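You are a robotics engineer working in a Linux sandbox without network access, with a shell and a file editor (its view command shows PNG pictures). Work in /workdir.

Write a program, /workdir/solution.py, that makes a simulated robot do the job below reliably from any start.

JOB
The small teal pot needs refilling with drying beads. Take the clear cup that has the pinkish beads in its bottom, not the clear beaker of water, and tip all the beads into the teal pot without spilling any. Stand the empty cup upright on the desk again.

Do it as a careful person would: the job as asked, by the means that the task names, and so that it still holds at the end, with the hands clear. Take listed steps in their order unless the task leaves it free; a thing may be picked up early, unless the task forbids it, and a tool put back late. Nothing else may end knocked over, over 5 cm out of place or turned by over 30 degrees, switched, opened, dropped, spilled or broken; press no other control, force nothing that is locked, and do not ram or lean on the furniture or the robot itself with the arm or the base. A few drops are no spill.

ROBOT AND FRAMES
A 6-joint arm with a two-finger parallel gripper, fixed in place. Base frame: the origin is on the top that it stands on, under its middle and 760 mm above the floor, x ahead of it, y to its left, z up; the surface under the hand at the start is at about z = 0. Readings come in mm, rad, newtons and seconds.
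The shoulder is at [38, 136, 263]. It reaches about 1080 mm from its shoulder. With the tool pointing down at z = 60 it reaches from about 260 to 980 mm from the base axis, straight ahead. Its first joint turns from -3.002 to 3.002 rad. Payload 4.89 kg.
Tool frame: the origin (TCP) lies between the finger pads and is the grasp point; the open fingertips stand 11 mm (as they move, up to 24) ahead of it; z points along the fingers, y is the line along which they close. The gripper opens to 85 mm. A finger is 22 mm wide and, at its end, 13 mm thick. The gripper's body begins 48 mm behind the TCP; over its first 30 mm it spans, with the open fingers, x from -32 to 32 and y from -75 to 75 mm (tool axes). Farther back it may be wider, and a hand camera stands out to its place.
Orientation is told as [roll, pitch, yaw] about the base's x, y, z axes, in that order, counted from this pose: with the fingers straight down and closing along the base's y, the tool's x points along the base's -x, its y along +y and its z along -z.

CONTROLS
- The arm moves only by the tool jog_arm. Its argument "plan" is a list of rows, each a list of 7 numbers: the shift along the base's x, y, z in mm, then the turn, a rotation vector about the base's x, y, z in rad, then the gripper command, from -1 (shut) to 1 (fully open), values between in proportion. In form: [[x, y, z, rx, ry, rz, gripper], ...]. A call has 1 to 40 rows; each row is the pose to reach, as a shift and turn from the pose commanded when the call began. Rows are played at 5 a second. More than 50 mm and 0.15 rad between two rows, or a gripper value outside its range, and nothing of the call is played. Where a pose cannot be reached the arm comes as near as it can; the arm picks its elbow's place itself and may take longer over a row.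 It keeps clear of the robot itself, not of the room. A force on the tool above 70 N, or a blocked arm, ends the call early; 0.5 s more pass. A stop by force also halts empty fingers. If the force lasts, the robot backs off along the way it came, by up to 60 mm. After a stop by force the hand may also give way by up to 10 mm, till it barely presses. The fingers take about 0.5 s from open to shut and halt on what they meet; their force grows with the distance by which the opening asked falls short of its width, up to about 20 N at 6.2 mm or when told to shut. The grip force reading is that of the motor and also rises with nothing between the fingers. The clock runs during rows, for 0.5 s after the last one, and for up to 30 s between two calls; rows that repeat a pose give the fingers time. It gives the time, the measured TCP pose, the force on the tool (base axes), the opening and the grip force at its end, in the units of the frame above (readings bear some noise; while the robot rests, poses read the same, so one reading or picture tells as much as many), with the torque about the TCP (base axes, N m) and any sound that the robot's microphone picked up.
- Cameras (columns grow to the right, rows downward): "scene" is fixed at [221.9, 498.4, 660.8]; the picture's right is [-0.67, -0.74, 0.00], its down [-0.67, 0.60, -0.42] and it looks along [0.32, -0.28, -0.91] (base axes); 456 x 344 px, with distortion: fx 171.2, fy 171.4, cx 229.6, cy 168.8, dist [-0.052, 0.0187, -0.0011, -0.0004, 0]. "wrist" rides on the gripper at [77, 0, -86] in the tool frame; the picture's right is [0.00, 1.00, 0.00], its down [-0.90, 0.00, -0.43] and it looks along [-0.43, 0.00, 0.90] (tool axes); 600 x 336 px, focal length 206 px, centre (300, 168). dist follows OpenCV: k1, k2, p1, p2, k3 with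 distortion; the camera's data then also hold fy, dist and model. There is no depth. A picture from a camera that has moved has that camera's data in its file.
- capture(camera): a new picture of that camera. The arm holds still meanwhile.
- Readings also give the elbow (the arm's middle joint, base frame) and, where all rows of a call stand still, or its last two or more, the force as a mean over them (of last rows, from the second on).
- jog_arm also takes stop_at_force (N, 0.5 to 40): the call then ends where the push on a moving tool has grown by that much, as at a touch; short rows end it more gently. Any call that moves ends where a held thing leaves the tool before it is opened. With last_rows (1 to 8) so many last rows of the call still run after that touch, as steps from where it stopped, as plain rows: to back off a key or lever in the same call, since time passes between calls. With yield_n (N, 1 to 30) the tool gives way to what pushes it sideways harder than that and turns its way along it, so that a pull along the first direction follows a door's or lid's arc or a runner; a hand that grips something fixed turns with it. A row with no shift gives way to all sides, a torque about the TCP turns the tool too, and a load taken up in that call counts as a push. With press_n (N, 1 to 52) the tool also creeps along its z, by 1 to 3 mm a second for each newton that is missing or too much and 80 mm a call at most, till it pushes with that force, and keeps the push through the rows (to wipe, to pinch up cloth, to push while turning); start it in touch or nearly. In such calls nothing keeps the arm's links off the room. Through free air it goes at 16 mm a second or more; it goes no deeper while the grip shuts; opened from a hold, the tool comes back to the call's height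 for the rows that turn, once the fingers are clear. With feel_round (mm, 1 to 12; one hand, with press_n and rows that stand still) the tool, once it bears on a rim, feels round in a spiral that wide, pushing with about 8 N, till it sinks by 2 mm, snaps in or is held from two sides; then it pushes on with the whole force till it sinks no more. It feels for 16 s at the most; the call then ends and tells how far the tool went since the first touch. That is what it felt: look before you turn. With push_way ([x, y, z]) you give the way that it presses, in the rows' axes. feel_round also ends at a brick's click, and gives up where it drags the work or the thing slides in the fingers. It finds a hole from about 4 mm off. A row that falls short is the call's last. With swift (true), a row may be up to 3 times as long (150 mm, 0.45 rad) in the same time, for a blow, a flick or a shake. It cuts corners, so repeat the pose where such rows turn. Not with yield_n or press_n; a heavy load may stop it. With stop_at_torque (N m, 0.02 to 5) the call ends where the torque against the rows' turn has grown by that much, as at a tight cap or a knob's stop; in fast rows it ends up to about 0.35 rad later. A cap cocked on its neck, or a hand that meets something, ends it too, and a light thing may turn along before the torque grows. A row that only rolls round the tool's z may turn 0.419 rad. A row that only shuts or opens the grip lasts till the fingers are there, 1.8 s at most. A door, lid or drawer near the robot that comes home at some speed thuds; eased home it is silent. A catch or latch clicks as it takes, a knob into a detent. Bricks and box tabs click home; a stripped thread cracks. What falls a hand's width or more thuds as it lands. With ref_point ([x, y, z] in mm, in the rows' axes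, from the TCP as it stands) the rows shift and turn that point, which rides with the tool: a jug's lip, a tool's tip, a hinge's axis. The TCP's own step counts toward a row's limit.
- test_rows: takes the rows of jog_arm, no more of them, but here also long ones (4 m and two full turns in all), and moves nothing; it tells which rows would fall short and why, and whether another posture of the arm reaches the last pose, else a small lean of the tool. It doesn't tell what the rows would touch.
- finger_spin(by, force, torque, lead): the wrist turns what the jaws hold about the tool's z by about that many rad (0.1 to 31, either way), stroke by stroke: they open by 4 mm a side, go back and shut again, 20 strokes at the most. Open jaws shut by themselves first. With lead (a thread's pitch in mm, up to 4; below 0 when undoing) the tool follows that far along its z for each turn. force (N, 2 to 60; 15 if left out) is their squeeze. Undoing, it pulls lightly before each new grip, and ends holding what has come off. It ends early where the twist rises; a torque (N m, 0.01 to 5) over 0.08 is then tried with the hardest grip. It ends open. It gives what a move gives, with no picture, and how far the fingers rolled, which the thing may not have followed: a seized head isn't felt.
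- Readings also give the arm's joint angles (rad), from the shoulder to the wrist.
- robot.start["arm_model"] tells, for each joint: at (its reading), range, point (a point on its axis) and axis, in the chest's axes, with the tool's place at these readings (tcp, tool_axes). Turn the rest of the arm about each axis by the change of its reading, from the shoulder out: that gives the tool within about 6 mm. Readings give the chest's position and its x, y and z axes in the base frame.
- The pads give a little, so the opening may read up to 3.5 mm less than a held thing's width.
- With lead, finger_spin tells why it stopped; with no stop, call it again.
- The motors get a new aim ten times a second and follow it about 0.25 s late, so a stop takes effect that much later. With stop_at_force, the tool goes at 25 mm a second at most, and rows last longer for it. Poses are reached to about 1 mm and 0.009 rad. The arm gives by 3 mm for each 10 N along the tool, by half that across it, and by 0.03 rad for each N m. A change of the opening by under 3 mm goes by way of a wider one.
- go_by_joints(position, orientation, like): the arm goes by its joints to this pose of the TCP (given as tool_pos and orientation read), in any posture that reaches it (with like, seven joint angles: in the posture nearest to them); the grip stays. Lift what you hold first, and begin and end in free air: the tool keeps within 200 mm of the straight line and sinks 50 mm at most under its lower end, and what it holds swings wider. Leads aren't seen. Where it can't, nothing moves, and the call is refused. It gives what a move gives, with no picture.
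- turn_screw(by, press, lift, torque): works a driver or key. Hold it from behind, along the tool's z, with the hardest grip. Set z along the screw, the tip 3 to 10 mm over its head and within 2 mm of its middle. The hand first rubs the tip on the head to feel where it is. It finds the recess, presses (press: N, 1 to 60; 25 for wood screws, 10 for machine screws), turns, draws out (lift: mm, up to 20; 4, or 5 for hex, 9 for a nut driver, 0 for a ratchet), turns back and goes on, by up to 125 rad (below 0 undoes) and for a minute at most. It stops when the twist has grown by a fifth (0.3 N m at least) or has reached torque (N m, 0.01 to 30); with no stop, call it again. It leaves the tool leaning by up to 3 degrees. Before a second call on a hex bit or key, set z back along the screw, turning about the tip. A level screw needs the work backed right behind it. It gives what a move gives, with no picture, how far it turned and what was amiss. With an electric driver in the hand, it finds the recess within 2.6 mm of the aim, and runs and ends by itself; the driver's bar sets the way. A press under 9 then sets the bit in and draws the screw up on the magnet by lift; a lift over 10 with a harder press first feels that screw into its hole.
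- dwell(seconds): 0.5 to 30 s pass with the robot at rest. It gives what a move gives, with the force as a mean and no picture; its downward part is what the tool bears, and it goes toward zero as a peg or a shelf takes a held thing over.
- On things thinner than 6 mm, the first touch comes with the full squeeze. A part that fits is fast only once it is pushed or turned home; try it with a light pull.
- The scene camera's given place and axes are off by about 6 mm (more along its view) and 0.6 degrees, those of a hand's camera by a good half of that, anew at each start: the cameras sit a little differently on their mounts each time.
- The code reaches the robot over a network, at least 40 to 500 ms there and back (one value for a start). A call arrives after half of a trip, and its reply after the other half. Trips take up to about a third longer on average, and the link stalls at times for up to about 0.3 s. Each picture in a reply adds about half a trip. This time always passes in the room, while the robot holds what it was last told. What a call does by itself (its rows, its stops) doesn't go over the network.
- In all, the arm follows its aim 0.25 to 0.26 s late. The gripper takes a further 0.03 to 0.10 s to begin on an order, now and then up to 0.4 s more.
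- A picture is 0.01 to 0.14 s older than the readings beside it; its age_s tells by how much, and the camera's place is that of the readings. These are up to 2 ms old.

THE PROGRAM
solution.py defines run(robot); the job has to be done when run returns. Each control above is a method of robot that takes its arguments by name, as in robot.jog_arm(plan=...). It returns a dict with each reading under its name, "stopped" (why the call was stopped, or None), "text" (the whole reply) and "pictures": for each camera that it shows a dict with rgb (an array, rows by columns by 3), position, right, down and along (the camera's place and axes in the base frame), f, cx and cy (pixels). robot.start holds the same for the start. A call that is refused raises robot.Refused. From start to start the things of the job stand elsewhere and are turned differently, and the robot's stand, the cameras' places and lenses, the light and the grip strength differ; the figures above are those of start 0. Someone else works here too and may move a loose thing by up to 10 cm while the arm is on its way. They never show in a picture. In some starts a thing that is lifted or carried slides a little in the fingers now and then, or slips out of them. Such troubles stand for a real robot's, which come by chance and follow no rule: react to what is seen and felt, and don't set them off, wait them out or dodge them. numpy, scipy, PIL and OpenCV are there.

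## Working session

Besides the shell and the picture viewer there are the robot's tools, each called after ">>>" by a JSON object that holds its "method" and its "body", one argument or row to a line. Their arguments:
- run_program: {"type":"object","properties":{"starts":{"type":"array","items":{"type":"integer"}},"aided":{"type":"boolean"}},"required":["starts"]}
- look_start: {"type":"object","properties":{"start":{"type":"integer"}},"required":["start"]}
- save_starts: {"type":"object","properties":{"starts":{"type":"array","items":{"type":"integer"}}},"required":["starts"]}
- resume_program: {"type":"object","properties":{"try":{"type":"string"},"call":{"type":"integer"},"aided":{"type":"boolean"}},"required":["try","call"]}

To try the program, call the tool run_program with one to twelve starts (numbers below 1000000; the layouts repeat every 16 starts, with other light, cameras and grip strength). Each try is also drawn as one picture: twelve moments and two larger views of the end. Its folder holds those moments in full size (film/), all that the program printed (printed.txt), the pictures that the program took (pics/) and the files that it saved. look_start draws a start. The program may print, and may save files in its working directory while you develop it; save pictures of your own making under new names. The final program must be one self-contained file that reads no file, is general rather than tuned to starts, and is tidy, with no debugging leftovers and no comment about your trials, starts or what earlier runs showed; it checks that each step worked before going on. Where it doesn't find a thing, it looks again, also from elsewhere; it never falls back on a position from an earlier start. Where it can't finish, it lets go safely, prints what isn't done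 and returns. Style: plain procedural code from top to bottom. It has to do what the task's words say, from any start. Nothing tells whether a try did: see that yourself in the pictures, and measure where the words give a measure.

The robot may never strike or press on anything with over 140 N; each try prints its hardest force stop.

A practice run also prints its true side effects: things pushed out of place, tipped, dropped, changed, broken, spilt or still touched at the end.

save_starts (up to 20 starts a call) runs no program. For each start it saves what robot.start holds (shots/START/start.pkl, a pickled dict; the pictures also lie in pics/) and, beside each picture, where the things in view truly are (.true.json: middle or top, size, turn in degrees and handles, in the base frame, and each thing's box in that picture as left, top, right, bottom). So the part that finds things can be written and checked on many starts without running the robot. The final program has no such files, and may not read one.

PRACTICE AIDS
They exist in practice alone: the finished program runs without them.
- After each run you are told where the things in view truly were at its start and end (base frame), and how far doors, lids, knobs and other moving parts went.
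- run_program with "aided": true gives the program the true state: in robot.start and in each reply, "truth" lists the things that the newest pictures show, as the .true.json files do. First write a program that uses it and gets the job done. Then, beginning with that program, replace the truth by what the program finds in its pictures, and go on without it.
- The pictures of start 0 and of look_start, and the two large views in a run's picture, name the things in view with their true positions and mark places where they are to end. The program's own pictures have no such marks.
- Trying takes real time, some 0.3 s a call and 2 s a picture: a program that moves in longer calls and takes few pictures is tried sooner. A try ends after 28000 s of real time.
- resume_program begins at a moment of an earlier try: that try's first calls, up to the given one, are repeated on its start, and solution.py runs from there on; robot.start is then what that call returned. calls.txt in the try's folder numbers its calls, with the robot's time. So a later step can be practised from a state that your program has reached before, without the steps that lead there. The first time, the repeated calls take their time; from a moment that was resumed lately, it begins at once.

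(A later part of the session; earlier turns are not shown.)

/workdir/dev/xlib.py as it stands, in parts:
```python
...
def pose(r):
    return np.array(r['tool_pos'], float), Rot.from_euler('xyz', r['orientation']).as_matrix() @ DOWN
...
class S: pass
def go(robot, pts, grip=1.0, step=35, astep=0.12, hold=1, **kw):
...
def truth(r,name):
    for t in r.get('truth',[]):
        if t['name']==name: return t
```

View /workdir/dev/a.png

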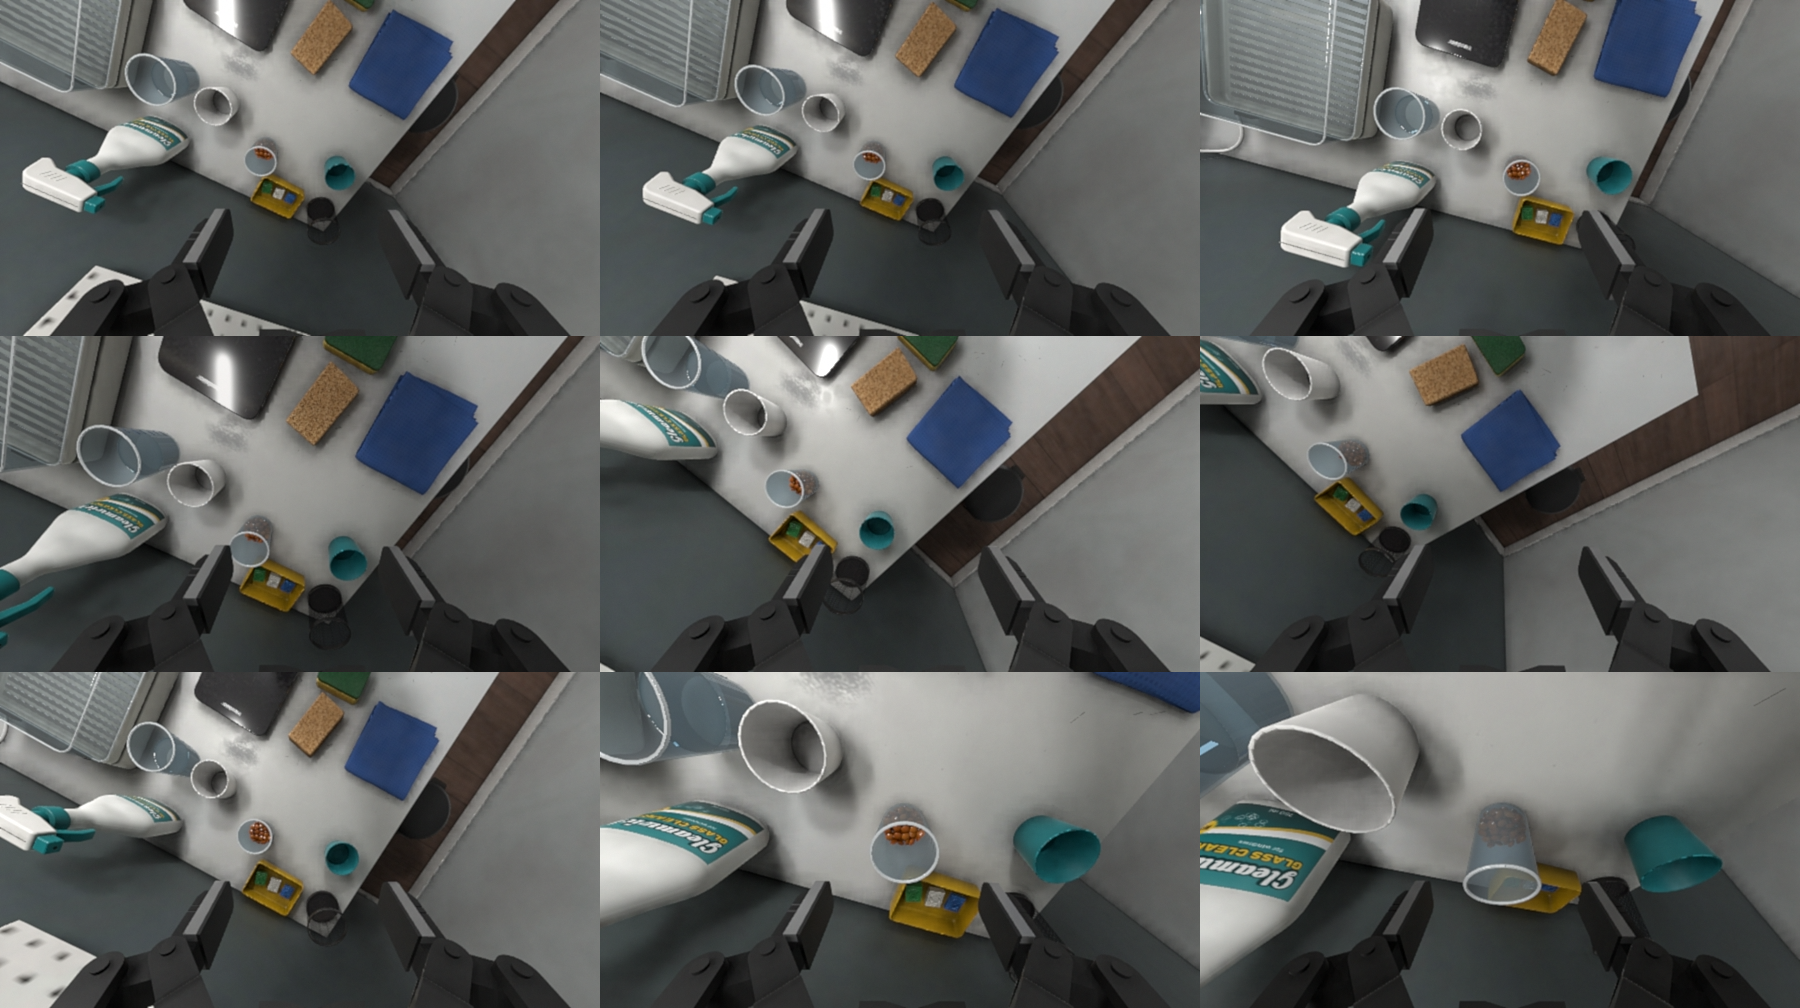

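```bash
cd /workdir; cat >> dev/xlib.py <<'E'
B=np.array([60,0,0.])
def cyl(a,r,z): return B+[r*np.cos(a),r*np.sin(a),z]
def grasp_R(az,e):
    # fingers point towards azimuth az, e below the level, camera on top
    z=np.array([np.cos(az)*np.cos(e),np.sin(az)*np.cos(e),-np.sin(e)])
    x=np.array([np.cos(az)*np.sin(e),np.sin(az)*np.sin(e),np.cos(e)])
    return np.column_stack([x,np.cross(z,x),z])
E
cat > dev/x2.py <<'E'
def run(robot):
    S.r=robot.start
    cup=np.array(truth(S.r,'desiccant cup')['centre']);pot=np.array(truth(S.r,'desiccant pot')['centre'])
    log=[]
    def shot(tag,scene=False):
        r=robot.capture(camera='wrist');log.append((tag,r))
        t=truth(r,'desiccant cup')
        print(tag,r['time_s'],r['tool_pos'],r['grip_width'],r['grip_force'],r['ft_force'],r['joint angles'],t and (t['centre'],t['tilt']))
    p,R=pose(S.r)
    az0=np.arctan2(p[1],p[0]-60)
    e=np.radians(35)
    go(robot,[(cyl(az0,400,300),R)])
    a=np.radians(135)
    Rg=grasp_R(a,e)
    g=np.array([cup[0],cup[1],60.])
    go(robot,[(cyl(az0+.1,420,300),grasp_R(a,np.pi/2)),(g+[0,0,150]-Rg[:,2]*40,Rg)]);shot('above')
    go(robot,[(g-Rg[:,2]*70,Rg)]);shot('pre')
    go(robot,[(g,Rg)],step=15);shot('at')
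    go(robot,[(g,Rg)],grip=-1,hold=3);shot('shut')
    go(robot,[(g+[0,0,70],Rg)],grip=-1,step=15);shot('lift')
    d=np.array([np.cos(a),np.sin(a),0]);ax=np.cross([0,0,1],d)
    def at(th):
        Q=Rot.from_rotvec(ax*np.radians(th)).as_matrix()
        lip=np.array([pot[0],pot[1],68+max(0,22*np.tan(np.radians(min(60,max(0,85-th)))))])-d*14
        return lip-Q@(d*33+[0,0,25]),Q@Rg
    p1,R1=at(45)
    go(robot,[(g+[0,0,90],R1),(p1+[0,0,20],R1),(p1,R1)],grip=-1,step=20);shot('45')
    for th in [55,65,70,75,80,85,90,95,100,105,110]:
        go(robot,[at(th)],grip=-1,astep=0.03,hold=3);shot(str(th))
        if th in(90,): log.append(('scene',robot.capture(camera='scene')))
    go(robot,[at(th) for th in range(105,44,-5)],grip=-1);shot('back')
    go(robot,[(p1+[0,0,20],R1),(g+[0,0,90],R1),(g+[0,0,60],Rg),(g+[0,0,8],Rg)],grip=-1,step=20)
    r=go(robot,[(g+[0,0,-5],Rg)],grip=-1,step=3,stop_at_force=3);print(r['text']);shot('down')
    go(robot,[pose(S.r)],grip=1,hold=3)
    go(robot,[(g-Rg[:,2]*70,Rg),(g+[0,0,150]-Rg[:,2]*40,Rg)],step=20);shot('end')
    pickle.dump(log,open('log.pkl','wb'))
E
cat dev/xlib.py dev/x2.py > solution.py
```

```text
(no output)
```

>>> {"method": "run_program", "body": {
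  "starts": [8],
  "aided": true
}}

```text
start 8: the program crashed; ended at 6 s after 3 calls; force stops 0; side effects: none; picture: runs/004_start8/film.png
truly, at the start (base frame, mm): desiccant cup middle [136.0, 569.0, 43.0], turned -16.0 degrees; desiccant pot middle [182.0, 426.0, 30.0], turned 104.0 degrees; spray bottle trigger middle [465.0, 390.0, 225.0], turned to -0.0 degrees (shut 0.0, open 20.0); masking tape middle [388.0, 505.0, 515.0], turned 124.0 degrees; spray bottle middle [491.0, 364.0, 135.0], turned -45.0 degrees; water beaker middle [399.0, 265.0, 55.0], turned -45.0 degrees; dryer lid middle [513.0, 75.0, 124.0], turned to -0.0 degrees (shut 0.0, open 95.0); safety goggles middle [381.0, 500.0, 679.0], turned 135.0 degrees; brush cup middle [332.0, 332.0, 38.0], turned -45.0 degrees; filament dryer middle [519.0, 81.0, 36.0], turned -45.0 degrees
truly, at the end (base frame, mm): desiccant cup middle [136.0, 569.0, 43.0], turned -16.0 degrees; desiccant pot middle [182.0, 426.0, 30.0], turned 104.0 degrees; pen pot middle [187.0, 675.0, 49.0], turned -45.0 degrees; failed print middle [260.0, 614.0, 8.0], turned -45.0 degrees; failed print middle [285.0, 589.0, 10.0], turned -36.0 degrees; scrap tray middle [286.0, 591.0, 18.0], turned -45.0 degrees; failed print middle [309.0, 564.0, 11.0], turned -27.0 degrees; spray bottle trigger middle [465.0, 390.0, 225.0], turned to -0.0 degrees (shut 0.0, open 20.0); sanding block middle [102.0, 272.0, 15.0], turned 35.0 degrees; folded cleaning cloth middle [-50.0, 361.0, 10.0], turned -41.0 degrees; masking tape middle [388.0, 505.0, 515.0], turned 124.0 degrees; spray bottle middle [491.0, 364.0, 135.0], turned -45.0 degrees; sponge middle [25.0, 194.0, 16.0]
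truly, parts that move: spray bottle trigger turns from 0 (shut) to 20 (open) degrees: -0 at the start, -0 to -0 on the way, -0 at the end; dryer lid turns from 0 (shut) to 95 (open) degrees: -0 at the start, -0 to -0 on the way, -0 at the end
Traceback (most recent call last):
  File "solution.py", line 56, in run
    go(robot,[(cyl(az0+.1,420,300),grasp_R(a,np.pi/2)),(g+[0,0,150]-Rg[:,2]*40,Rg)]);shot('above')
                                                                                     ~~~~^^^^^^^^^
  File "solution.py", line 48, in shot
    print(tag,r['time_s'],r['tool_pos'],r['grip_width'],r['grip_force'],r['ft_force'],r['joint angles'],t and (t['centre'],t['tilt']))
              ~^^^^^^^^^^
KeyError: 'time_s'
```

```bash
cd /workdir; python3 - <<'E'
s=open('dev/x2.py').read()
s=s.replace("r=robot.capture(camera='wrist');log.append((tag,r))","c=robot.capture(camera='wrist');r={**S.r,**c};log.append((tag,r))\n        if tag=='above':print(c.keys(),c['text'])")
open('dev/x2.py','w').write(s)
E
cat dev/xlib.py dev/x2.py > solution.py
```

```text
(no output)
```

>>> {"method": "run_program", "body": {
  "starts": [8],
  "aided": true
}}

```text
start 8: the program ran to its end; ended at 55 s after 44 calls; force stops 0; side effects: none; picture: runs/005_start8/film.png
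truly, at the start (base frame, mm): desiccant cup middle [136.0, 569.0, 43.0], turned -16.0 degrees; desiccant pot middle [182.0, 426.0, 30.0], turned 104.0 degrees; spray bottle trigger middle [465.0, 390.0, 225.0], turned to -0.0 degrees (shut 0.0, open 20.0); masking tape middle [388.0, 505.0, 515.0], turned 124.0 degrees; spray bottle middle [491.0, 364.0, 135.0], turned -45.0 degrees; water beaker middle [399.0, 265.0, 55.0], turned -45.0 degrees; dryer lid middle [513.0, 75.0, 124.0], turned to -0.0 degrees (shut 0.0, open 95.0); safety goggles middle [381.0, 500.0, 679.0], turned 135.0 degrees; brush cup middle [332.0, 332.0, 38.0], turned -45.0 degrees; filament dryer middle [519.0, 81.0, 36.0], turned -45.0 degrees
truly, at the end (base frame, mm): desiccant cup middle [134.0, 570.0, 43.0], turned -19.0 degrees; desiccant pot middle [163.0, 446.0, 30.0], turned 101.0 degrees; pen pot middle [187.0, 675.0, 49.0], turned -45.0 degrees; failed print middle [260.0, 614.0, 8.0], turned -45.0 degrees; failed print middle [285.0, 589.0, 10.0], turned -36.0 degrees; scrap tray middle [286.0, 591.0, 18.0], turned -45.0 degrees; failed print middle [309.0, 564.0, 11.0], turned -27.0 degrees; brush cup middle [332.0, 332.0, 38.0], turned -45.0 degrees; spray bottle trigger middle [465.0, 390.0, 225.0], turned to -0.0 degrees (shut 0.0, open 20.0); sanding block middle [102.0, 272.0, 15.0], turned 35.0 degrees; folded cleaning cloth middle [-50.0, 361.0, 10.0], turned -41.0 degrees; masking tape middle [388.0, 505.0, 515.0], turned 124.0 degrees; spray bottle middle [491.0, 364.0, 135.0], turned -45.0 degrees; sponge middle [25.0, 194.0, 16.0]
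truly, parts that move: spray bottle trigger turns from 0 (shut) to 20 (open) degrees: -0 at the start, -0 to -0 on the way, -0 at the end; dryer lid turns from 0 (shut) to 95 (open) degrees: -0 at the start, -0 to -0 on the way, -0 at the end; bench scale tare button slides from 0 (shut) to 2 (open) mm: -0 at the start, -0 to -0 on the way, -0 at the end
.375, 2.621, 1.567, 1.639] ([234.0, 377.0, 80.0], 57)
65 22.3 [217.4, 390.0, 95.7] 65.3 22.8 [-0.1, -0.5, -0.2] [0.965, 0.272, 0.0, 2.321, 2.557, 1.742, 1.754] ([232.0, 376.0, 85.0], 67)
70 24.2 [216.2, 391.2, 95.9] 65.3 23.5 [0.3, -0.3, -0.8] [1.019, 0.295, 0.0, 2.297, 2.534, 1.829, 1.81] ([231.0, 377.0, 87.0], 72)
75 26.0 [215.8, 392.7, 96.9] 65.3 22.9 [0.3, -0.4, 0.1] [1.065, 0.321, 0.0, 2.26, 2.482, 1.906, 1.864] ([231.0, 378.0, 90.0], 77)
80 27.9 [213.0, 394.3, 98.5] 65.3 23.1 [0.6, -1.0, -0.7] [1.112, 0.346, 0.0, 2.224, 2.419, 1.981, 1.934] ([229.0, 379.0, 93.0], 82)
85 29.8 [212.2, 396.3, 98.8] 65.3 22.7 [0.5, -0.6, -0.2] [1.155, 0.379, 0.0, 2.19, 2.365, 2.059, 1.991] ([228.0, 381.0, 96.0], 87)
90 31.7 [209.8, 398.8, 101.6] 65.3 22.7 [-0.2, 0.3, -0.7] [1.194, 0.407, 0.0, 2.149, 2.283, 2.121, 2.054] ([226.0, 383.0, 100.0], 92)
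95 33.9 [206.7, 400.4, 102.1] 65.3 23.0 [0.0, 0.0, -0.7] [1.234, 0.44, 0.0, 2.11, 2.206, 2.187, 2.128] ([223.0, 385.0, 103.0], 97)
100 35.9 [204.4, 403.2, 105.3] 65.3 22.9 [0.0, -0.3, -1.6] [1.269, 0.475, 0.0, 2.063, 2.101, 2.251, 2.21] ([220.0, 388.0, 108.0], 102)
105 37.8 [203.9, 405.9, 106.5] 65.3 23.1 [-0.2, -0.1, -0.6] [1.295, 0.515, 0.0, 2.014, 1.998, 2.304, 2.292] ([220.0, 391.0, 111.0], 107)
110 39.7 [200.7, 407.5, 105.9] 65.3 22.3 [-0.3, 0.0, -1.2] [1.323, 0.557, 0.0, 1.969, 1.89, 2.351, 2.379] ([216.0, 393.0, 112.0], 112)
back 43.2 [221.2, 386.6, 93.5] 65.3 22.8 [0.6, -0.8, -0.6] [0.74, 0.225, 0.0, 2.421, 2.641, 1.393, 1.52] ([232.0, 377.0, 77.0], 47)
STOP stopped in row 5: the force on the tool changed by as much as was asked; the commanded pose now lies on the row's line, as far along as the tool got
time_s: 50.0
tool_pos: [135.9, 568.4, 59.3]
orientation: [-0.004, 0.963, -0.789]
ft_force: [0.3, 0.3, 0.2]
wrist_torque: [0.01, 0.0, 0.03]
grip_width: 63.9
grip_force: 21.4
joint angles: [0.819, 0.737, 0.0, 2.211, 2.995, 0.609, 1.63]
elbow: [250.7, 212.5, 576.0]
joints allow a turn about the tool's z of: [1.396, -4.538]
chest position: [-0.0, -0.0, 263.1]
chest axes: [[1.0, 0.0, 0.0], [0.0, 1.0, 0.0], [0.0, 0.0, 1.0]]
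stopped in row 5: the force on the tool changed by as much as was asked; the commanded pose now lies on the row's line, as far along as the tool got
down 50.0 [135.9, 568.4, 59.3] 63.9 21.4 [0.3, 0.3, 0.2] [0.819, 0.737, 0.0, 2.211, 2.995, 0.609, 1.63] ([133.0, 572.0, 44.0], 3)
end 54.7 [160.3, 545.7, 235.2] 85.4 0.0 [-0.3, 0.7, 0.4] [0.747, 0.23, 0.0, 2.203, 2.375, 0.609, 1.504] ([134.0, 570.0, 43.0], 0)
```

```bash
cd /workdir; head -9 runs/005_start8/printed.txt | cut -c1-200; python3 -c "
import cv2,numpy as np,pickle
L=pickle.load(open('runs/005_start8/log.pkl','rb'))
for t,r in L:
    print(t,[(x['centre']) for x in r['truth'] if x['name']=='desiccant pot'],end='; ')
D={t:r for t,r in L}
ims=[]
for k in ['above','pre','at','lift','45','65','75','80','85','90','100','end']:
    im=D[k]['pictures']['wrist']['rgb'].copy();cv2.putText(im,k,(5,25),0,0.8,(255,255,0),2);ims.append(im)
cv2.imwrite('dev/a.png',np.vstack([np.hstack(ims[i*3:i*3+3]) for i in range(4)])[...,::-1])
"
```

```text
dict_keys(['stopped', 'text', 'taken', 'truth', 'pictures']) taken
above 5.7 [157.0, 543.3, 231.3] 85.2 0.1 [-0.8, -0.3, -0.4] [0.749, 0.23, 0.0, 2.213, 2.388, 0.614, 1.504] ([136.0, 569.0, 43.0], 0)
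pre 7.4 [175.0, 529.7, 100.5] 85.2 0.0 [0.6, -0.2, 0.2] [0.7, 0.555, 0.0, 2.267, 2.697, 0.618, 1.419] ([136.0, 569.0, 43.0], 0)
at 9.3 [136.6, 567.7, 59.3] 85.2 0.0 [-0.4, -0.6, -0.4] [0.817, 0.74, 0.0, 2.217, 3.011, 0.607, 1.637] ([136.0, 569.0, 43.0], 0)
shut 10.8 [136.4, 568.8, 59.4] 64.7 22.6 [-0.8, 0.7, 0.0] [0.82, 0.737, 0.0, 2.21, 2.997, 0.613, 1.63] ([135.0, 570.0, 43.0], 0)
lift 12.6 [136.5, 568.3, 130.5] 65.3 22.6 [0.1, -0.6, -1.0] [0.82, 0.532, 0.0, 2.229, 2.812, 0.613, 1.628] ([136.0, 570.0, 108.0], 2)
45 17.3 [219.4, 388.0, 90.9] 65.3 22.7 [-0.3, -0.1, -0.6] [0.749, 0.236, 0.0, 2.419, 2.648, 1.398, 1.534] ([230.0, 378.0, 74.0], 47)
55 19.8 [221.3, 389.1, 94.2] 65.3 22.6 [-0.2, -0.4, -0.8] [0.852, 0.244, 0.0, 2.375, 2.621, 1.567, 1.639] ([234.0, 377.0, 80.0], 57)
65 22.3 [217.4, 390.0, 95.7] 65.3 22.8 [-0.1, -0.5, -0.2] [0.965, 0.272, 0.0, 2.321, 2.557, 1.742, 1.754] ([232.0, 376.0, 85.0], 67)
above [[182.0, 426.0, 30.0]]; pre [[182.0, 426.0, 30.0]]; at [[182.0, 426.0, 30.0]]; shut [[182.0, 426.0, 30.0]]; lift [[182.0, 426.0, 30.0]]; 45 [[191.0, 417.0, 43.0]]; 55 [[163.0, 446.0, 30.0]]; 65 [[163.0, 446.0, 30.0]]; 70 [[163.0, 446.0, 30.0]]; 75 [[163.0, 446.0, 30.0]]; 80 [[163.0, 446.0, 30.0]]; 85 [[163.0, 446.0, 30.0]]; 90 [[163.0, 446.0, 30.0]]; scene [[163.0, 446.0, 30.0]]; 95 [[163.0, 446.0, 30.0]]; 100 [[163.0, 446.0, 30.0]]; 105 [[163.0, 446.0, 30.0]]; 110 [[163.0, 446.0, 30.0]]; back [[163.0, 446.0, 30.0]]; down [[163.0, 446.0, 30.0]]; end [[163.0, 446.0, 30.0]]; 
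```

View /workdir/dev/a.png

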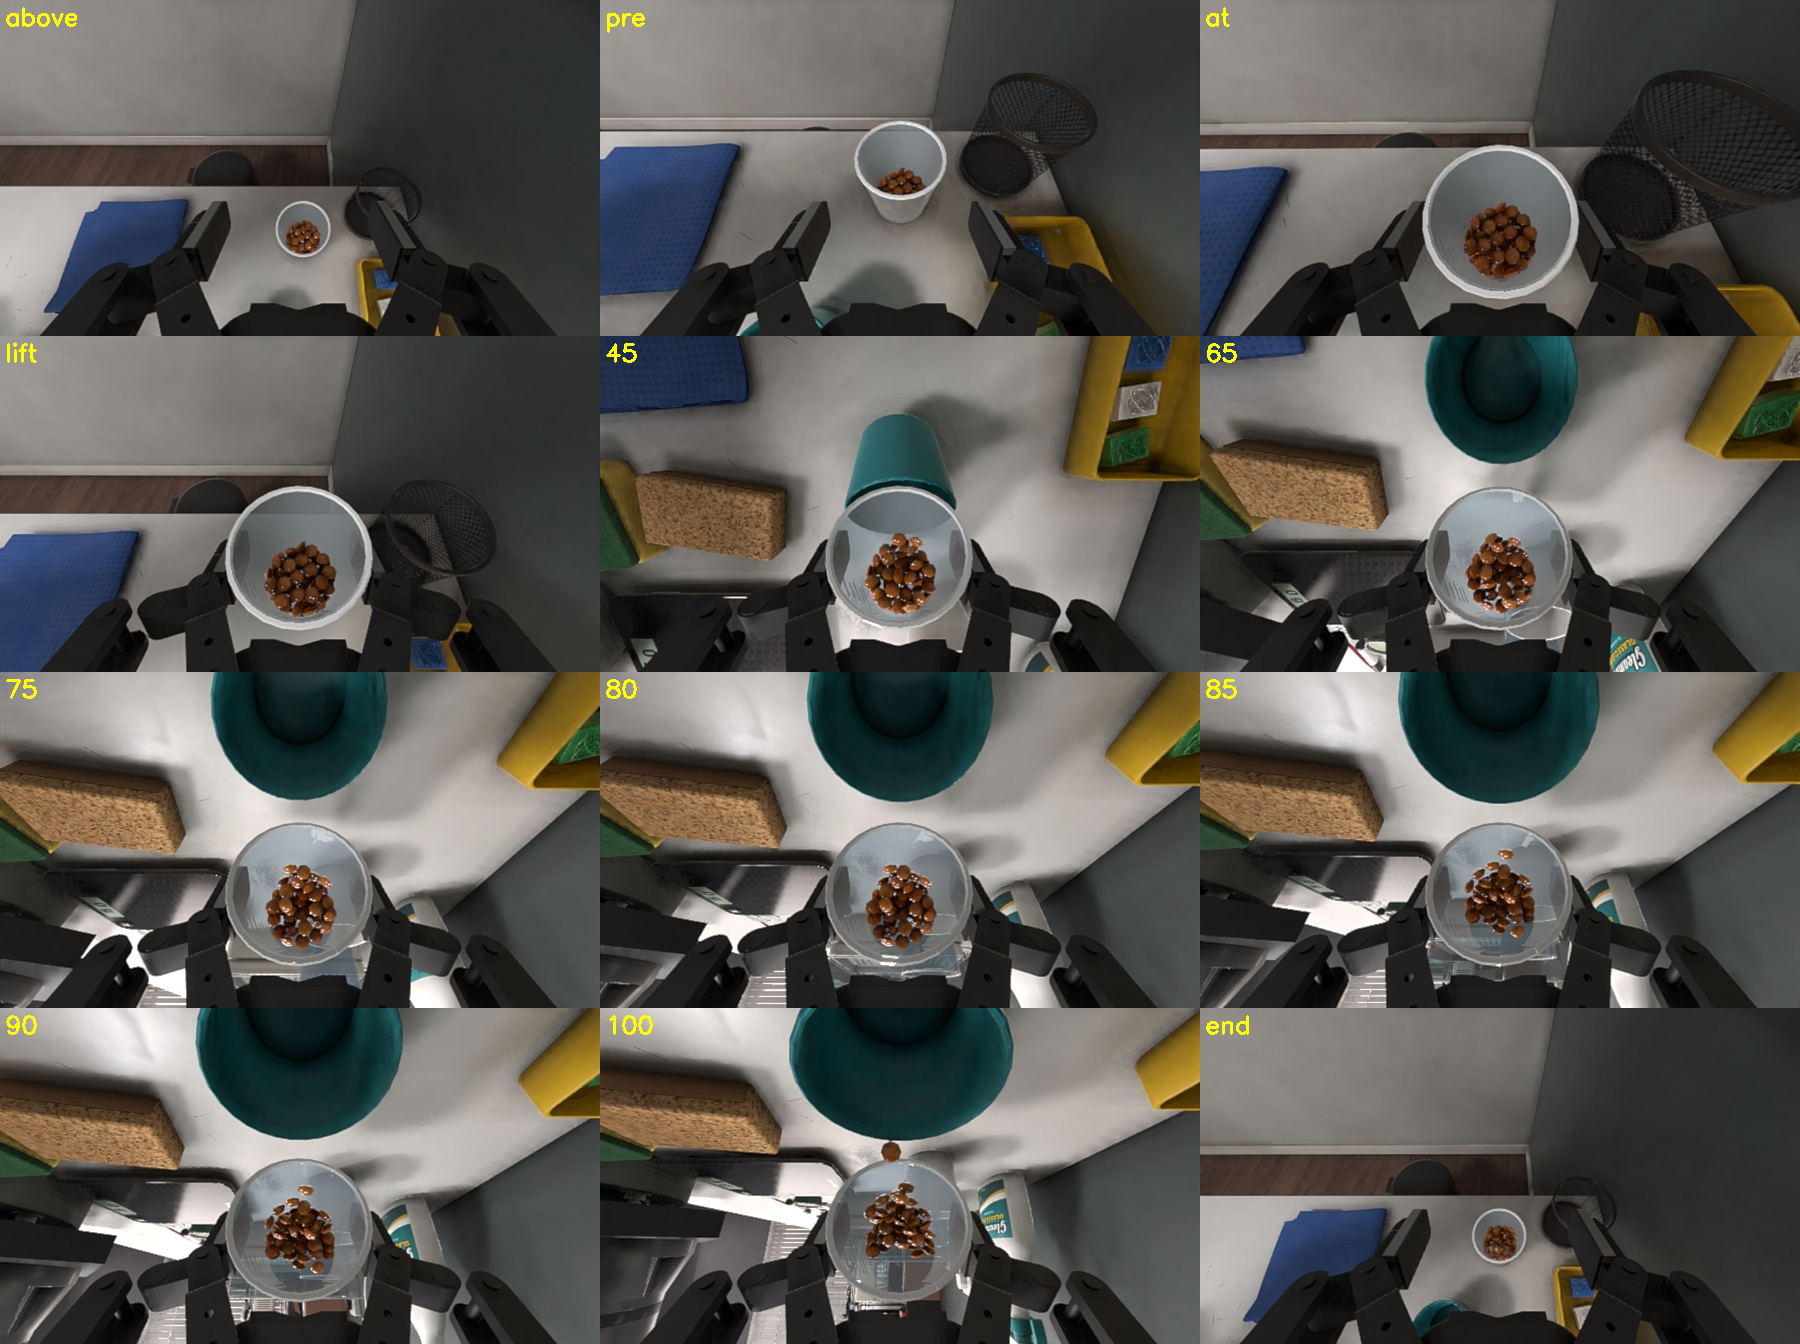

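```bash
cd /workdir; python3 - <<'E'
s=open('dev/x2.py').read()
s=s.replace("e=np.radians(35)","e=np.radians(27)")
s=s.replace("go(robot,[(g+[0,0,90],R1),(p1+[0,0,20],R1),(p1,R1)],grip=-1,step=20);shot('45')","go(robot,[(g+[0,0,110],R1),(np.r_[p1[:2],170],R1),(p1,R1)],grip=-1,step=20);shot('45')")
s=s.replace("[55,65,70,75,80,85,90,95,100,105,110]","[60,80,90,100,105,110,115,120,125,130,135]")
s=s.replace("range(105,44,-5)","range(130,44,-5)").replace("(p1+[0,0,20],R1),(g+[0,0,90],R1),(g+[0,0,60],Rg)","(np.r_[p1[:2],170],R1),(g+[0,0,110],R1),(g+[0,0,80],Rg)")
s=s.replace("go(robot,[at(th)],grip=-1,astep=0.03,hold=3)","go(robot,[at(x) for x in range(prev+1,th+1)][1::2]+[at(th)],grip=-1,astep=0.04,hold=3);prev=th")
s=s.replace("    for th in [60","    prev=45\n    for th in [60").replace("th in(90,)","th in(115,)")
s=s.replace("    pickle.dump","    go(robot,[(np.r_[pot[:2],200]-d*70,Rg)]);shot('pot')\n    pickle.dump")
s=s.replace("print(r['text']);","").replace("if tag=='above':print(c.keys(),c['text'])","pass")
s=s.replace("print(tag,r['time_s'],r['tool_pos'],r['grip_width'],r['grip_force'],r['ft_force'],r['joint angles'],","print(tag,r['tool_pos'],r['grip_width'],")
open('dev/x2.py','w').write(s)
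E
cat dev/xlib.py dev/x2.py > solution.py
```

```text
(no output)
```

>>> {"method": "run_program", "body": {
  "starts": [8],
  "aided": true
}}

```text
start 8: the program ran to its end; ended at 63 s after 47 calls; force stops 0; side effects: none; picture: runs/006_start8/film.png
truly, at the start (base frame, mm): desiccant cup middle [136.0, 569.0, 43.0], turned -16.0 degrees; desiccant pot middle [182.0, 426.0, 30.0], turned 104.0 degrees; spray bottle trigger middle [465.0, 390.0, 225.0], turned to -0.0 degrees (shut 0.0, open 20.0); masking tape middle [388.0, 505.0, 515.0], turned 124.0 degrees; spray bottle middle [491.0, 364.0, 135.0], turned -45.0 degrees; water beaker middle [399.0, 265.0, 55.0], turned -45.0 degrees; dryer lid middle [513.0, 75.0, 124.0], turned to -0.0 degrees (shut 0.0, open 95.0); safety goggles middle [381.0, 500.0, 679.0], turned 135.0 degrees; brush cup middle [332.0, 332.0, 38.0], turned -45.0 degrees; filament dryer middle [519.0, 81.0, 36.0], turned -45.0 degrees
truly, at the end (base frame, mm): desiccant cup middle [133.0, 573.0, 43.0], turned -18.0 degrees; desiccant pot middle [182.0, 426.0, 30.0], turned 103.0 degrees; brush cup middle [332.0, 332.0, 38.0], turned -45.0 degrees; spray bottle trigger middle [465.0, 390.0, 225.0], turned to -0.0 degrees (shut 0.0, open 20.0); sanding block middle [102.0, 272.0, 15.0], turned 35.0 degrees; water beaker middle [399.0, 265.0, 55.0], turned -45.0 degrees; failed print middle [309.0, 564.0, 11.0], turned -27.0 degrees; spray bottle middle [491.0, 364.0, 135.0], turned -45.0 degrees; failed print middle [285.0, 589.0, 10.0], turned -36.0 degrees; scrap tray middle [286.0, 591.0, 18.0], turned -45.0 degrees; failed print middle [260.0, 614.0, 8.0], turned -45.0 degrees; bench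 scale middle [201.0, 131.0, 9.0], turned -45.0 degrees; sponge middle [25.0, 194.0, 16.0]; folded cleaning cloth middle [-50.0, 361.0, 10.0], turned -41.0 degrees; pen pot middle [187.0, 675.0, 49.0], turned -45.0 degrees; masking tape middle [388.0, 505.0, 515.0], turned 124.0 degrees
truly, parts that move: spray bottle trigger turns from 0 (shut) to 20 (open) degrees: -0 at the start, -0 to -0 on the way, -0 at the end; dryer lid turns from 0 (shut) to 95 (open) degrees: -0 at the start, -0 to -0 on the way, -0 at the end; bench scale tare button slides from 0 (shut) to 2 (open) mm: -0 at the start, -0 to -0 on the way, -0 at the end
above [159.8, 540.5, 227.0] 85.2 ([136.0, 569.0, 43.0], 0)
pre [178.2, 526.6, 91.2] 85.2 ([136.0, 569.0, 43.0], 0)
at [136.9, 567.7, 60.4] 85.2 ([136.0, 569.0, 43.0], 0)
shut [136.7, 568.9, 60.5] 64.7 ([135.0, 571.0, 43.0], 0)
lift [135.4, 568.1, 129.0] 64.7 ([134.0, 570.0, 111.0], 0)
45 [219.4, 388.1, 91.1] 64.7 ([227.0, 380.0, 77.0], 45)
60 [221.4, 389.2, 94.6] 64.7 ([231.0, 379.0, 84.0], 60)
80 [213.0, 395.9, 98.3] 64.7 ([225.0, 384.0, 93.0], 80)
90 [209.1, 397.7, 100.7] 64.7 ([222.0, 385.0, 98.0], 90)
100 [205.7, 402.2, 104.5] 64.7 ([218.0, 390.0, 105.0], 100)
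105 [202.1, 405.0, 106.7] 64.7 ([215.0, 392.0, 109.0], 105)
110 [200.8, 406.6, 107.8] 64.7 ([213.0, 394.0, 112.0], 110)
115 [199.1, 411.0, 109.3] 64.7 ([211.0, 399.0, 115.0], 115)
120 [195.4, 412.4, 108.6] 64.7 ([207.0, 400.0, 115.0], 120)
125 [191.9, 416.1, 108.8] 64.7 ([203.0, 405.0, 117.0], 125)
130 [190.4, 417.5, 109.5] 64.7 ([201.0, 406.0, 119.0], 130)
135 [188.7, 419.3, 108.1] 64.7 ([199.0, 409.0, 119.0], 135)
back [221.1, 387.5, 92.7] 64.0 ([225.0, 383.0, 79.0], 42)
STOP stopped in row 6: the force on the tool changed by as much as was asked; the commanded pose now lies on the row's line, as far along as the tool got
down [138.0, 568.0, 58.7] 64.0 ([134.0, 572.0, 44.0], 4)
end [159.9, 545.5, 227.6] 85.2 ([133.0, 573.0, 43.0], 0)
pot [233.5, 375.4, 198.0] 84.6 ([133.0, 573.0, 43.0], 0)
```

```bash
cd /workdir; python3 -c "
import cv2,numpy as np,pickle
L=pickle.load(open('runs/006_start8/log.pkl','rb'))
D={t:r for t,r in L}
ims=[]
for k in ['45','60','90','105','110','115','120','125','130','135','end','pot']:
    im=D[k]['pictures']['wrist']['rgb'][:,130:470].copy();cv2.putText(im,k,(5,25),0,0.8,(255,255,0),2);ims.append(im)
a=np.vstack([np.hstack(ims[i*4:i*4+4]) for i in range(3)])
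cv2.imwrite('dev/a.png',a[...,::-1])
"
```

```text
(no output)
```

View /workdir/dev/a.png

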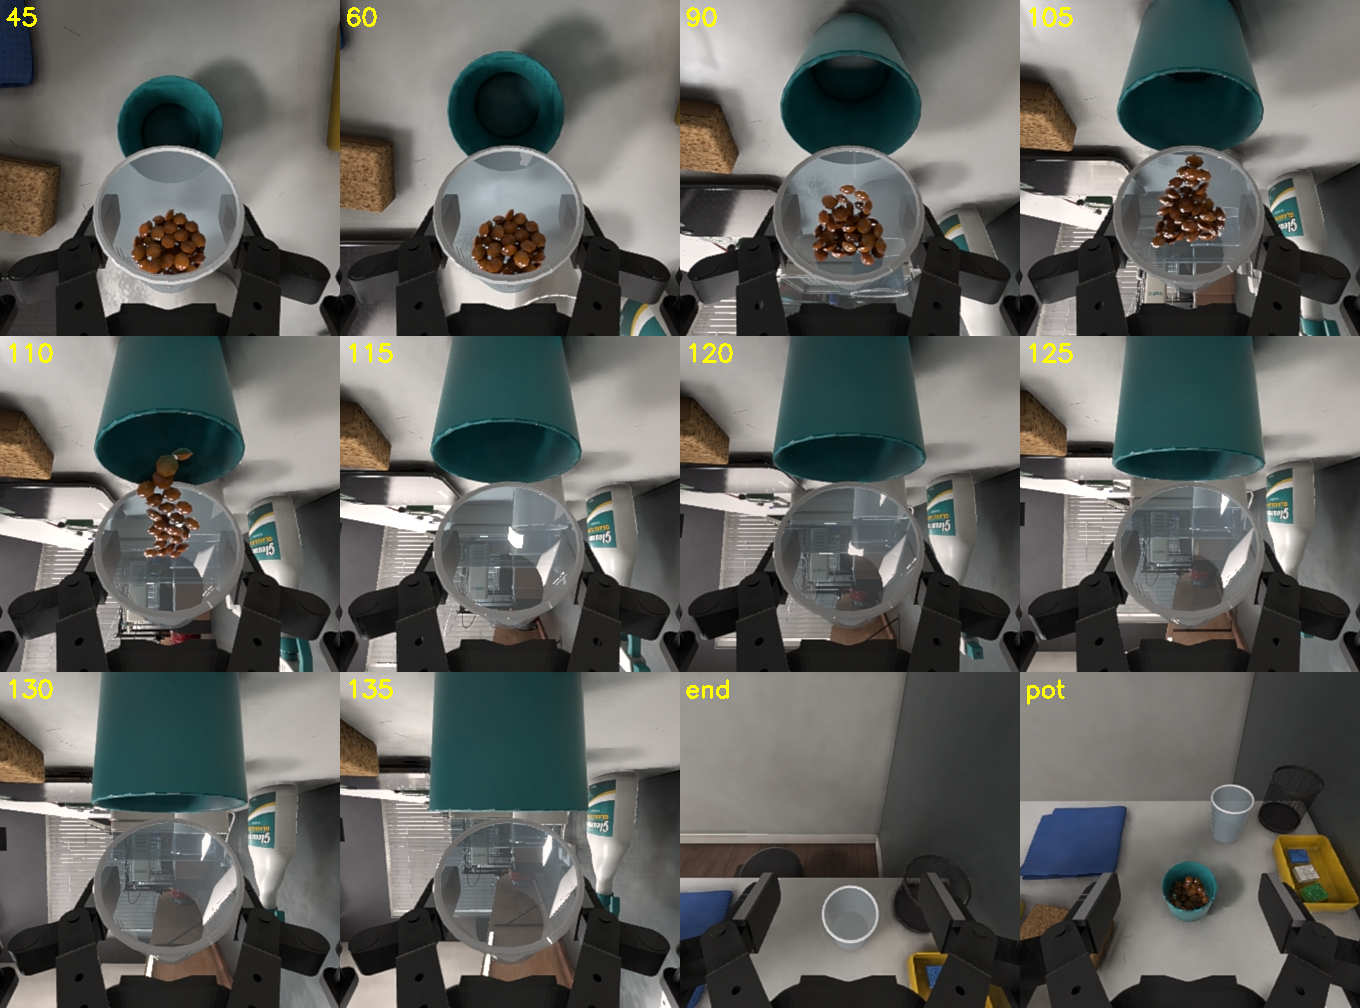

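```bash
cd /workdir; mkdir -p src; cat > src/00_head.py <<'E'
"""Tip the drying beads from the clear cup into the teal pot and stand the cup on the desk again.

Lengths are in mm and angles in rad, in the base frame unless said otherwise. A pose is a pair (place, axes),
the axes being the columns of a rotation matrix.
"""
from types import SimpleNamespace

import cv2
import numpy as np
from scipy import ndimage, optimize
from scipy.spatial.transform import Rotation

# The vessels.
CUP_HEIGHT, CUP_RIM, CUP_FOOT = 85.0, 33.5, 26.0
POT_HEIGHT, POT_RIM, POT_FOOT = 60.0, 35.5, 28.0

# The arm: its first axis at shoulder height, its links, and the ranges of its six joints.
SHOULDER = np.array([60.0, 0.0, 263.0])
UPPER_ARM, FOREARM, SIDE_STEP, WRIST_STEP, HAND = 425.0, 392.0, 134.0, 100.0, 242.0
JOINT_LOW = np.array([-2.967, -1.658, 0.035, -1.152, 0.0, -3.054])
JOINT_HIGH = np.array([2.967, 1.955, 2.862, 4.765, np.pi, 3.054])
JOINT_RESERVE = np.array([0.1, 0.1, 0.08, 0.1, 0.25, 0.06])
FINGERS_DOWN = np.diag([-1.0, 1.0, -1.0])
CAMERA_IN_TOOL = np.array([77.0, 0.0, -86.0])
OPEN, SHUT = 1.0, -1.0
UP = np.array([0.0, 0.0, 1.0])


class GiveUp(Exception):
    """The job cannot be finished."""

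E
cat > src/10_arm.py <<'E'

# ---------------------------------------------------------------- the arm's geometry

def level(azimuth):
    """Level unit vectors at the given azimuths."""
    azimuth = np.asarray(azimuth, float)
    return np.stack([np.cos(azimuth), np.sin(azimuth), np.zeros_like(azimuth)], -1)


def turn(axis, angle):
    """Rotation matrices about unit axes; the arguments broadcast."""
    vector = np.asarray(axis, float) * np.asarray(angle, float)[..., None]
    return Rotation.from_rotvec(vector.reshape(-1, 3)).as_matrix().reshape(vector.shape + (3,))


def unit(vector):
    return vector / np.linalg.norm(vector, axis=-1, keepdims=True)


def azimuth_of(point):
    """The direction in which a point lies from the arm's first axis."""
    return np.arctan2(point[1] - SHOULDER[1], point[0] - SHOULDER[0])


def joints_for(place, axes):
    """Joint angles for tool poses, with the elbow up; NaN where a pose is out of reach or near a joint's end."""
    wrist = place - HAND * axes[..., 2] - SHOULDER
    distance = np.hypot(wrist[..., 0], wrist[..., 1])
    with np.errstate(invalid="ignore", divide="ignore"):
        q1 = np.arctan2(wrist[..., 1], wrist[..., 0]) - np.arcsin(SIDE_STEP / distance)
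        q1 = (q1 + np.pi) % (2 * np.pi) - np.pi
        outward = np.einsum("...i,...ij->...j", level(q1), axes)
        sideways = np.einsum("...i,...ij->...j", level(q1 + np.pi / 2), axes)
        q5 = np.arccos(np.clip(sideways[..., 2], -1, 1))
        q6 = np.arctan2(sideways[..., 0], sideways[..., 1])
        pitch = np.arctan2(-outward[..., 2], -axes[..., 2, 2])
        reach = np.sqrt(distance ** 2 - SIDE_STEP ** 2) - WRIST_STEP * np.cos(pitch)
        rise = wrist[..., 2] + WRIST_STEP * np.sin(pitch)
        q3 = np.arccos((reach ** 2 + rise ** 2 - UPPER_ARM ** 2 - FOREARM ** 2) / (2 * UPPER_ARM * FOREARM))
        q2 = np.arctan2(reach, rise) - np.arctan2(FOREARM * np.sin(q3), UPPER_ARM + FOREARM * np.cos(q3))
        q4 = (q2 + q3 - pitch + 1.34) % (2 * np.pi) - 1.34
    joints = np.stack([q1, q2, q3, q4, q5, q6], -1)
    usable = ((joints > JOINT_LOW + JOINT_RESERVE) & (joints < JOINT_HIGH - JOINT_RESERVE)).all(-1)
    return np.where(usable[..., None], joints, np.nan)


def chain(joints):
    """The tool's poses for rows of joint angles, and the arm's links as (start, end, radius)."""
    q1, q2, q3, q4, q5, q6 = (joints[..., i, None] for i in range(6))
    outward, sideways = level(q1[..., 0]), level(q1[..., 0] + np.pi / 2)
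    pitch = q2 + q3 - q4
    elbow = SHOULDER + UPPER_ARM * (np.sin(q2) * outward + np.cos(q2) * UP)
    forearm_end = elbow + FOREARM * (np.sin(q2 + q3) * outward + np.cos(q2 + q3) * UP)
    step = np.cos(pitch) * outward - np.sin(pitch) * UP
    bend = forearm_end + SIDE_STEP * sideways
    wrist = bend + WRIST_STEP * step
    z = np.cos(q5) * sideways - np.sin(q5) * (np.sin(pitch) * outward + np.cos(pitch) * UP)
    x = -np.cos(q6) * step + np.sin(q6) * np.cross(step, z)
    links = [(SHOULDER + 138 * sideways, elbow + 138 * sideways, 55.0),
             (elbow + 10 * sideways, elbow + 147 * sideways, 58.0),
             (elbow + 7 * sideways, forearm_end + 7 * sideways, 44.0),
             (forearm_end - 10 * sideways, bend, 45.0),
             (bend - 15 * step, wrist, 45.0),
             (wrist - 15 * z, wrist + 100 * z, 44.0)]
    return wrist + HAND * z, np.stack([x, np.cross(z, x), z], -1), links


def hand_balls(opening):
    """Balls (x, y, z, radius) in the tool frame that cover the gripper and its camera."""
    ahead = min(13.0, 0.33 * (85.0 - opening))
    half = opening / 2
    balls = [(0, 0, -120, 42), (45, 0, -118, 14), (62, 0, -106, 14)]
    for side in (-1, 1):
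        balls += [(x, side * (half + 6.5), z + ahead, 7.5) for x in (-5, 5) for z in (5, -5, -15, -24)]
        balls += [(x, side * y, z, r) for x in (-6, 6) for y, z, r in
                  ((half + 13, ahead - 35, 11), (half + 19, ahead - 50, 13), (half / 2 + 38, -66, 15), (52, -86, 16))]
        balls += [(x, side * 19, -70, 22) for x in (-11, 11)] + [(0, side * 14, -90, 37)]
        balls += [(CAMERA_IN_TOOL[0] + 5 + 10 * k, side * 11, CAMERA_IN_TOOL[2] - 10 + 5 * k, 18) for k in (-1, 1)]
    return np.array(balls, float)


def cup_balls(hold):
    """Balls in the tool frame that cover the cup, whose foot's pose in that frame is hold."""
    around = level(np.arange(16) * np.pi / 8)
    rings = [(CUP_FOOT + (CUP_RIM - CUP_FOOT) * z / CUP_HEIGHT - 3.0) * around + z * UP for z in (3, 29, 56, 82)]
    centres = hold[0] + np.concatenate(rings) @ hold[1].T
    return np.column_stack([centres, np.full(len(centres), 3.5)])


def placed(balls, place, axes):
    """The centres of balls that ride with the tool, for rows of tool poses."""
    return place[..., None, :] + balls[:, :3] @ np.swapaxes(axes, -1, -2)


def link_balls(links):
    """Centres and radii of balls strung along the links."""
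    counts = (7, 3, 9, 4, 3, 4)
    centres = [a[..., None, :] + np.linspace(0, 1, n)[:, None] * (b - a)[..., None, :]
               for (a, b, _), n in zip(links, counts)]
    return np.concatenate(centres, -2), np.repeat([link[2] for link in links], counts)

E
cat > dev/lib.py <<'E'
import glob, pickle, json, numpy as np, cv2, types, sys
np.set_printoptions(precision=1,suppress=True,linewidth=170)
def load():
    m=types.ModuleType('sol')
    src=''.join(open(f).read() for f in sorted(glob.glob('/workdir/src/*.py')))
    open('/tmp/sol_cat.py','w').write(src)
    exec(compile(src,'/tmp/sol_cat.py','exec'),m.__dict__)
    return m
def desk(i):
    c=np.sqrt(.5);i%=16
    if i==13: return np.array([[-c,-c,0],[c,-c,0],[0,0,1]]),np.array([350,0,0.])
    return np.array([[c,-c,0],[c,c,0],[0,0,1]]),np.array([0 if i in(0,8) else -50,0,0.])
def truth(i):
    t={}
    for c in('scene','wrist'):
        t.update({x['name']:x for x in json.load(open(f'/workdir/shots/{i%16}/pics/000_{c}.true.json'))['things']})
    return t
def grid(ims,n):
    ims=list(ims)
    while len(ims)%n: ims.append(np.zeros_like(ims[0]))
    return np.vstack([np.hstack(ims[i:i+n]) for i in range(0,len(ims),n)])
def save(im,name='a'): cv2.imwrite(f'/workdir/dev/{name}.png',im[...,::-1] if im.ndim==3 else im)
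E
cat > dev/t1.py <<'E'
from lib import *
m=load()
ims=[]
for i in (4,9,14,2):
    s=pickle.load(open(f'/workdir/shots/{i}/start.pkl','rb'))
    q=np.delete(s['joint angles'],2)
    p,R,links=m.chain(q[None])
    print(p,s['tool_pos'],np.round(R[0],2).tolist(),np.round(m.joints_for(p,R)-q,3))
    pic=s['pictures']['scene'];k=2
    im=cv2.resize(pic['rgb'],None,fx=k,fy=k,interpolation=cv2.INTER_CUBIC)
    im=(255*(im/255)**.6).astype(np.uint8)
    hb=m.hand_balls(85);c=m.placed(hb,p,R)[0];c2,r2=m.link_balls(links)
    C=np.vstack([c,c2[0]]);r=np.r_[hb[:,3],r2]
    Rc=np.array([pic['right'],pic['down'],pic['along']]);K=np.array([[pic['f'],0,pic['cx']],[0,pic['fy'],pic['cy']],[0,0,1]])
    mask=np.zeros(im.shape[:2],np.uint8)
    d=np.random.randn(200,3);d/=np.linalg.norm(d,axis=1)[:,None]
    for a,b in zip(C,r):
        X=(a+b*d-pic['position'])@Rc.T
        if X[:,2].min()<30 or (np.abs(X[:,:2]/X[:,2:]).max()>2): continue
        uv=cv2.projectPoints(X,np.zeros(3),np.zeros(3),K,np.array(pic['dist']))[0][:,0]*k
        cv2.fillConvexPoly(mask,cv2.convexHull(uv.astype(np.int32)),1)
    im[(mask-cv2.erode(mask,np.ones((3,3))))>0]=(255,0,0)
    ims.append(im[:480,:700])
save(grid(ims,2))
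q=np.array([[0.819,0.737,2.211,2.995,0.609,1.63],[1.323,0.557,1.969,1.89,2.351,2.379]])
p,R,_=m.chain(q);print(p,m.Rotation.from_matrix(R@m.FINGERS_DOWN).as_euler('xyz').round(3).tolist(),(m.joints_for(p,R)-q).round(4))
E
cd dev; python3 t1.py
```

```text
[[271.1 496.6 384.2]] [271.3, 496.7, 384.7] [[-1.0, -0.0, -0.0], [-0.0, 1.0, -0.0], [0.0, -0.0, -1.0]] [[ 0.  0. -0.  0.  0.  0.]]
[[168.4 423.6 384.8]] [168.6, 423.4, 384.2] [[-1.0, -0.0, 0.0], [0.0, 1.0, 0.0], [-0.0, 0.0, -1.0]] [[0. 0. 0. 0. 0. 0.]]
[[211.2 379.1 424.2]] [211.4, 379.3, 423.9] [[-1.0, 0.0, 0.0], [-0.0, 1.0, -0.0], [-0.0, -0.0, -1.0]] [[ 0. -0.  0. -0.  0.  0.]]
[[ 51.7 503.6 337.1]] [51.5, 503.4, 337.0] [[-1.0, 0.0, 0.0], [-0.0, 1.0, -0.0], [-0.0, -0.0, -1.0]] [[-0.  0.  0.  0.  0. -0.]]
[[136.4 568.5  59.4]
 [200.4 407.3 105.9]] [[-0.003, 0.963, -0.788], [-0.002, -0.962, -0.786]] [[ 0.  0.  0.  0.  0.  0.]
 [ 0. -0. -0. -0.  0.  0.]]
```

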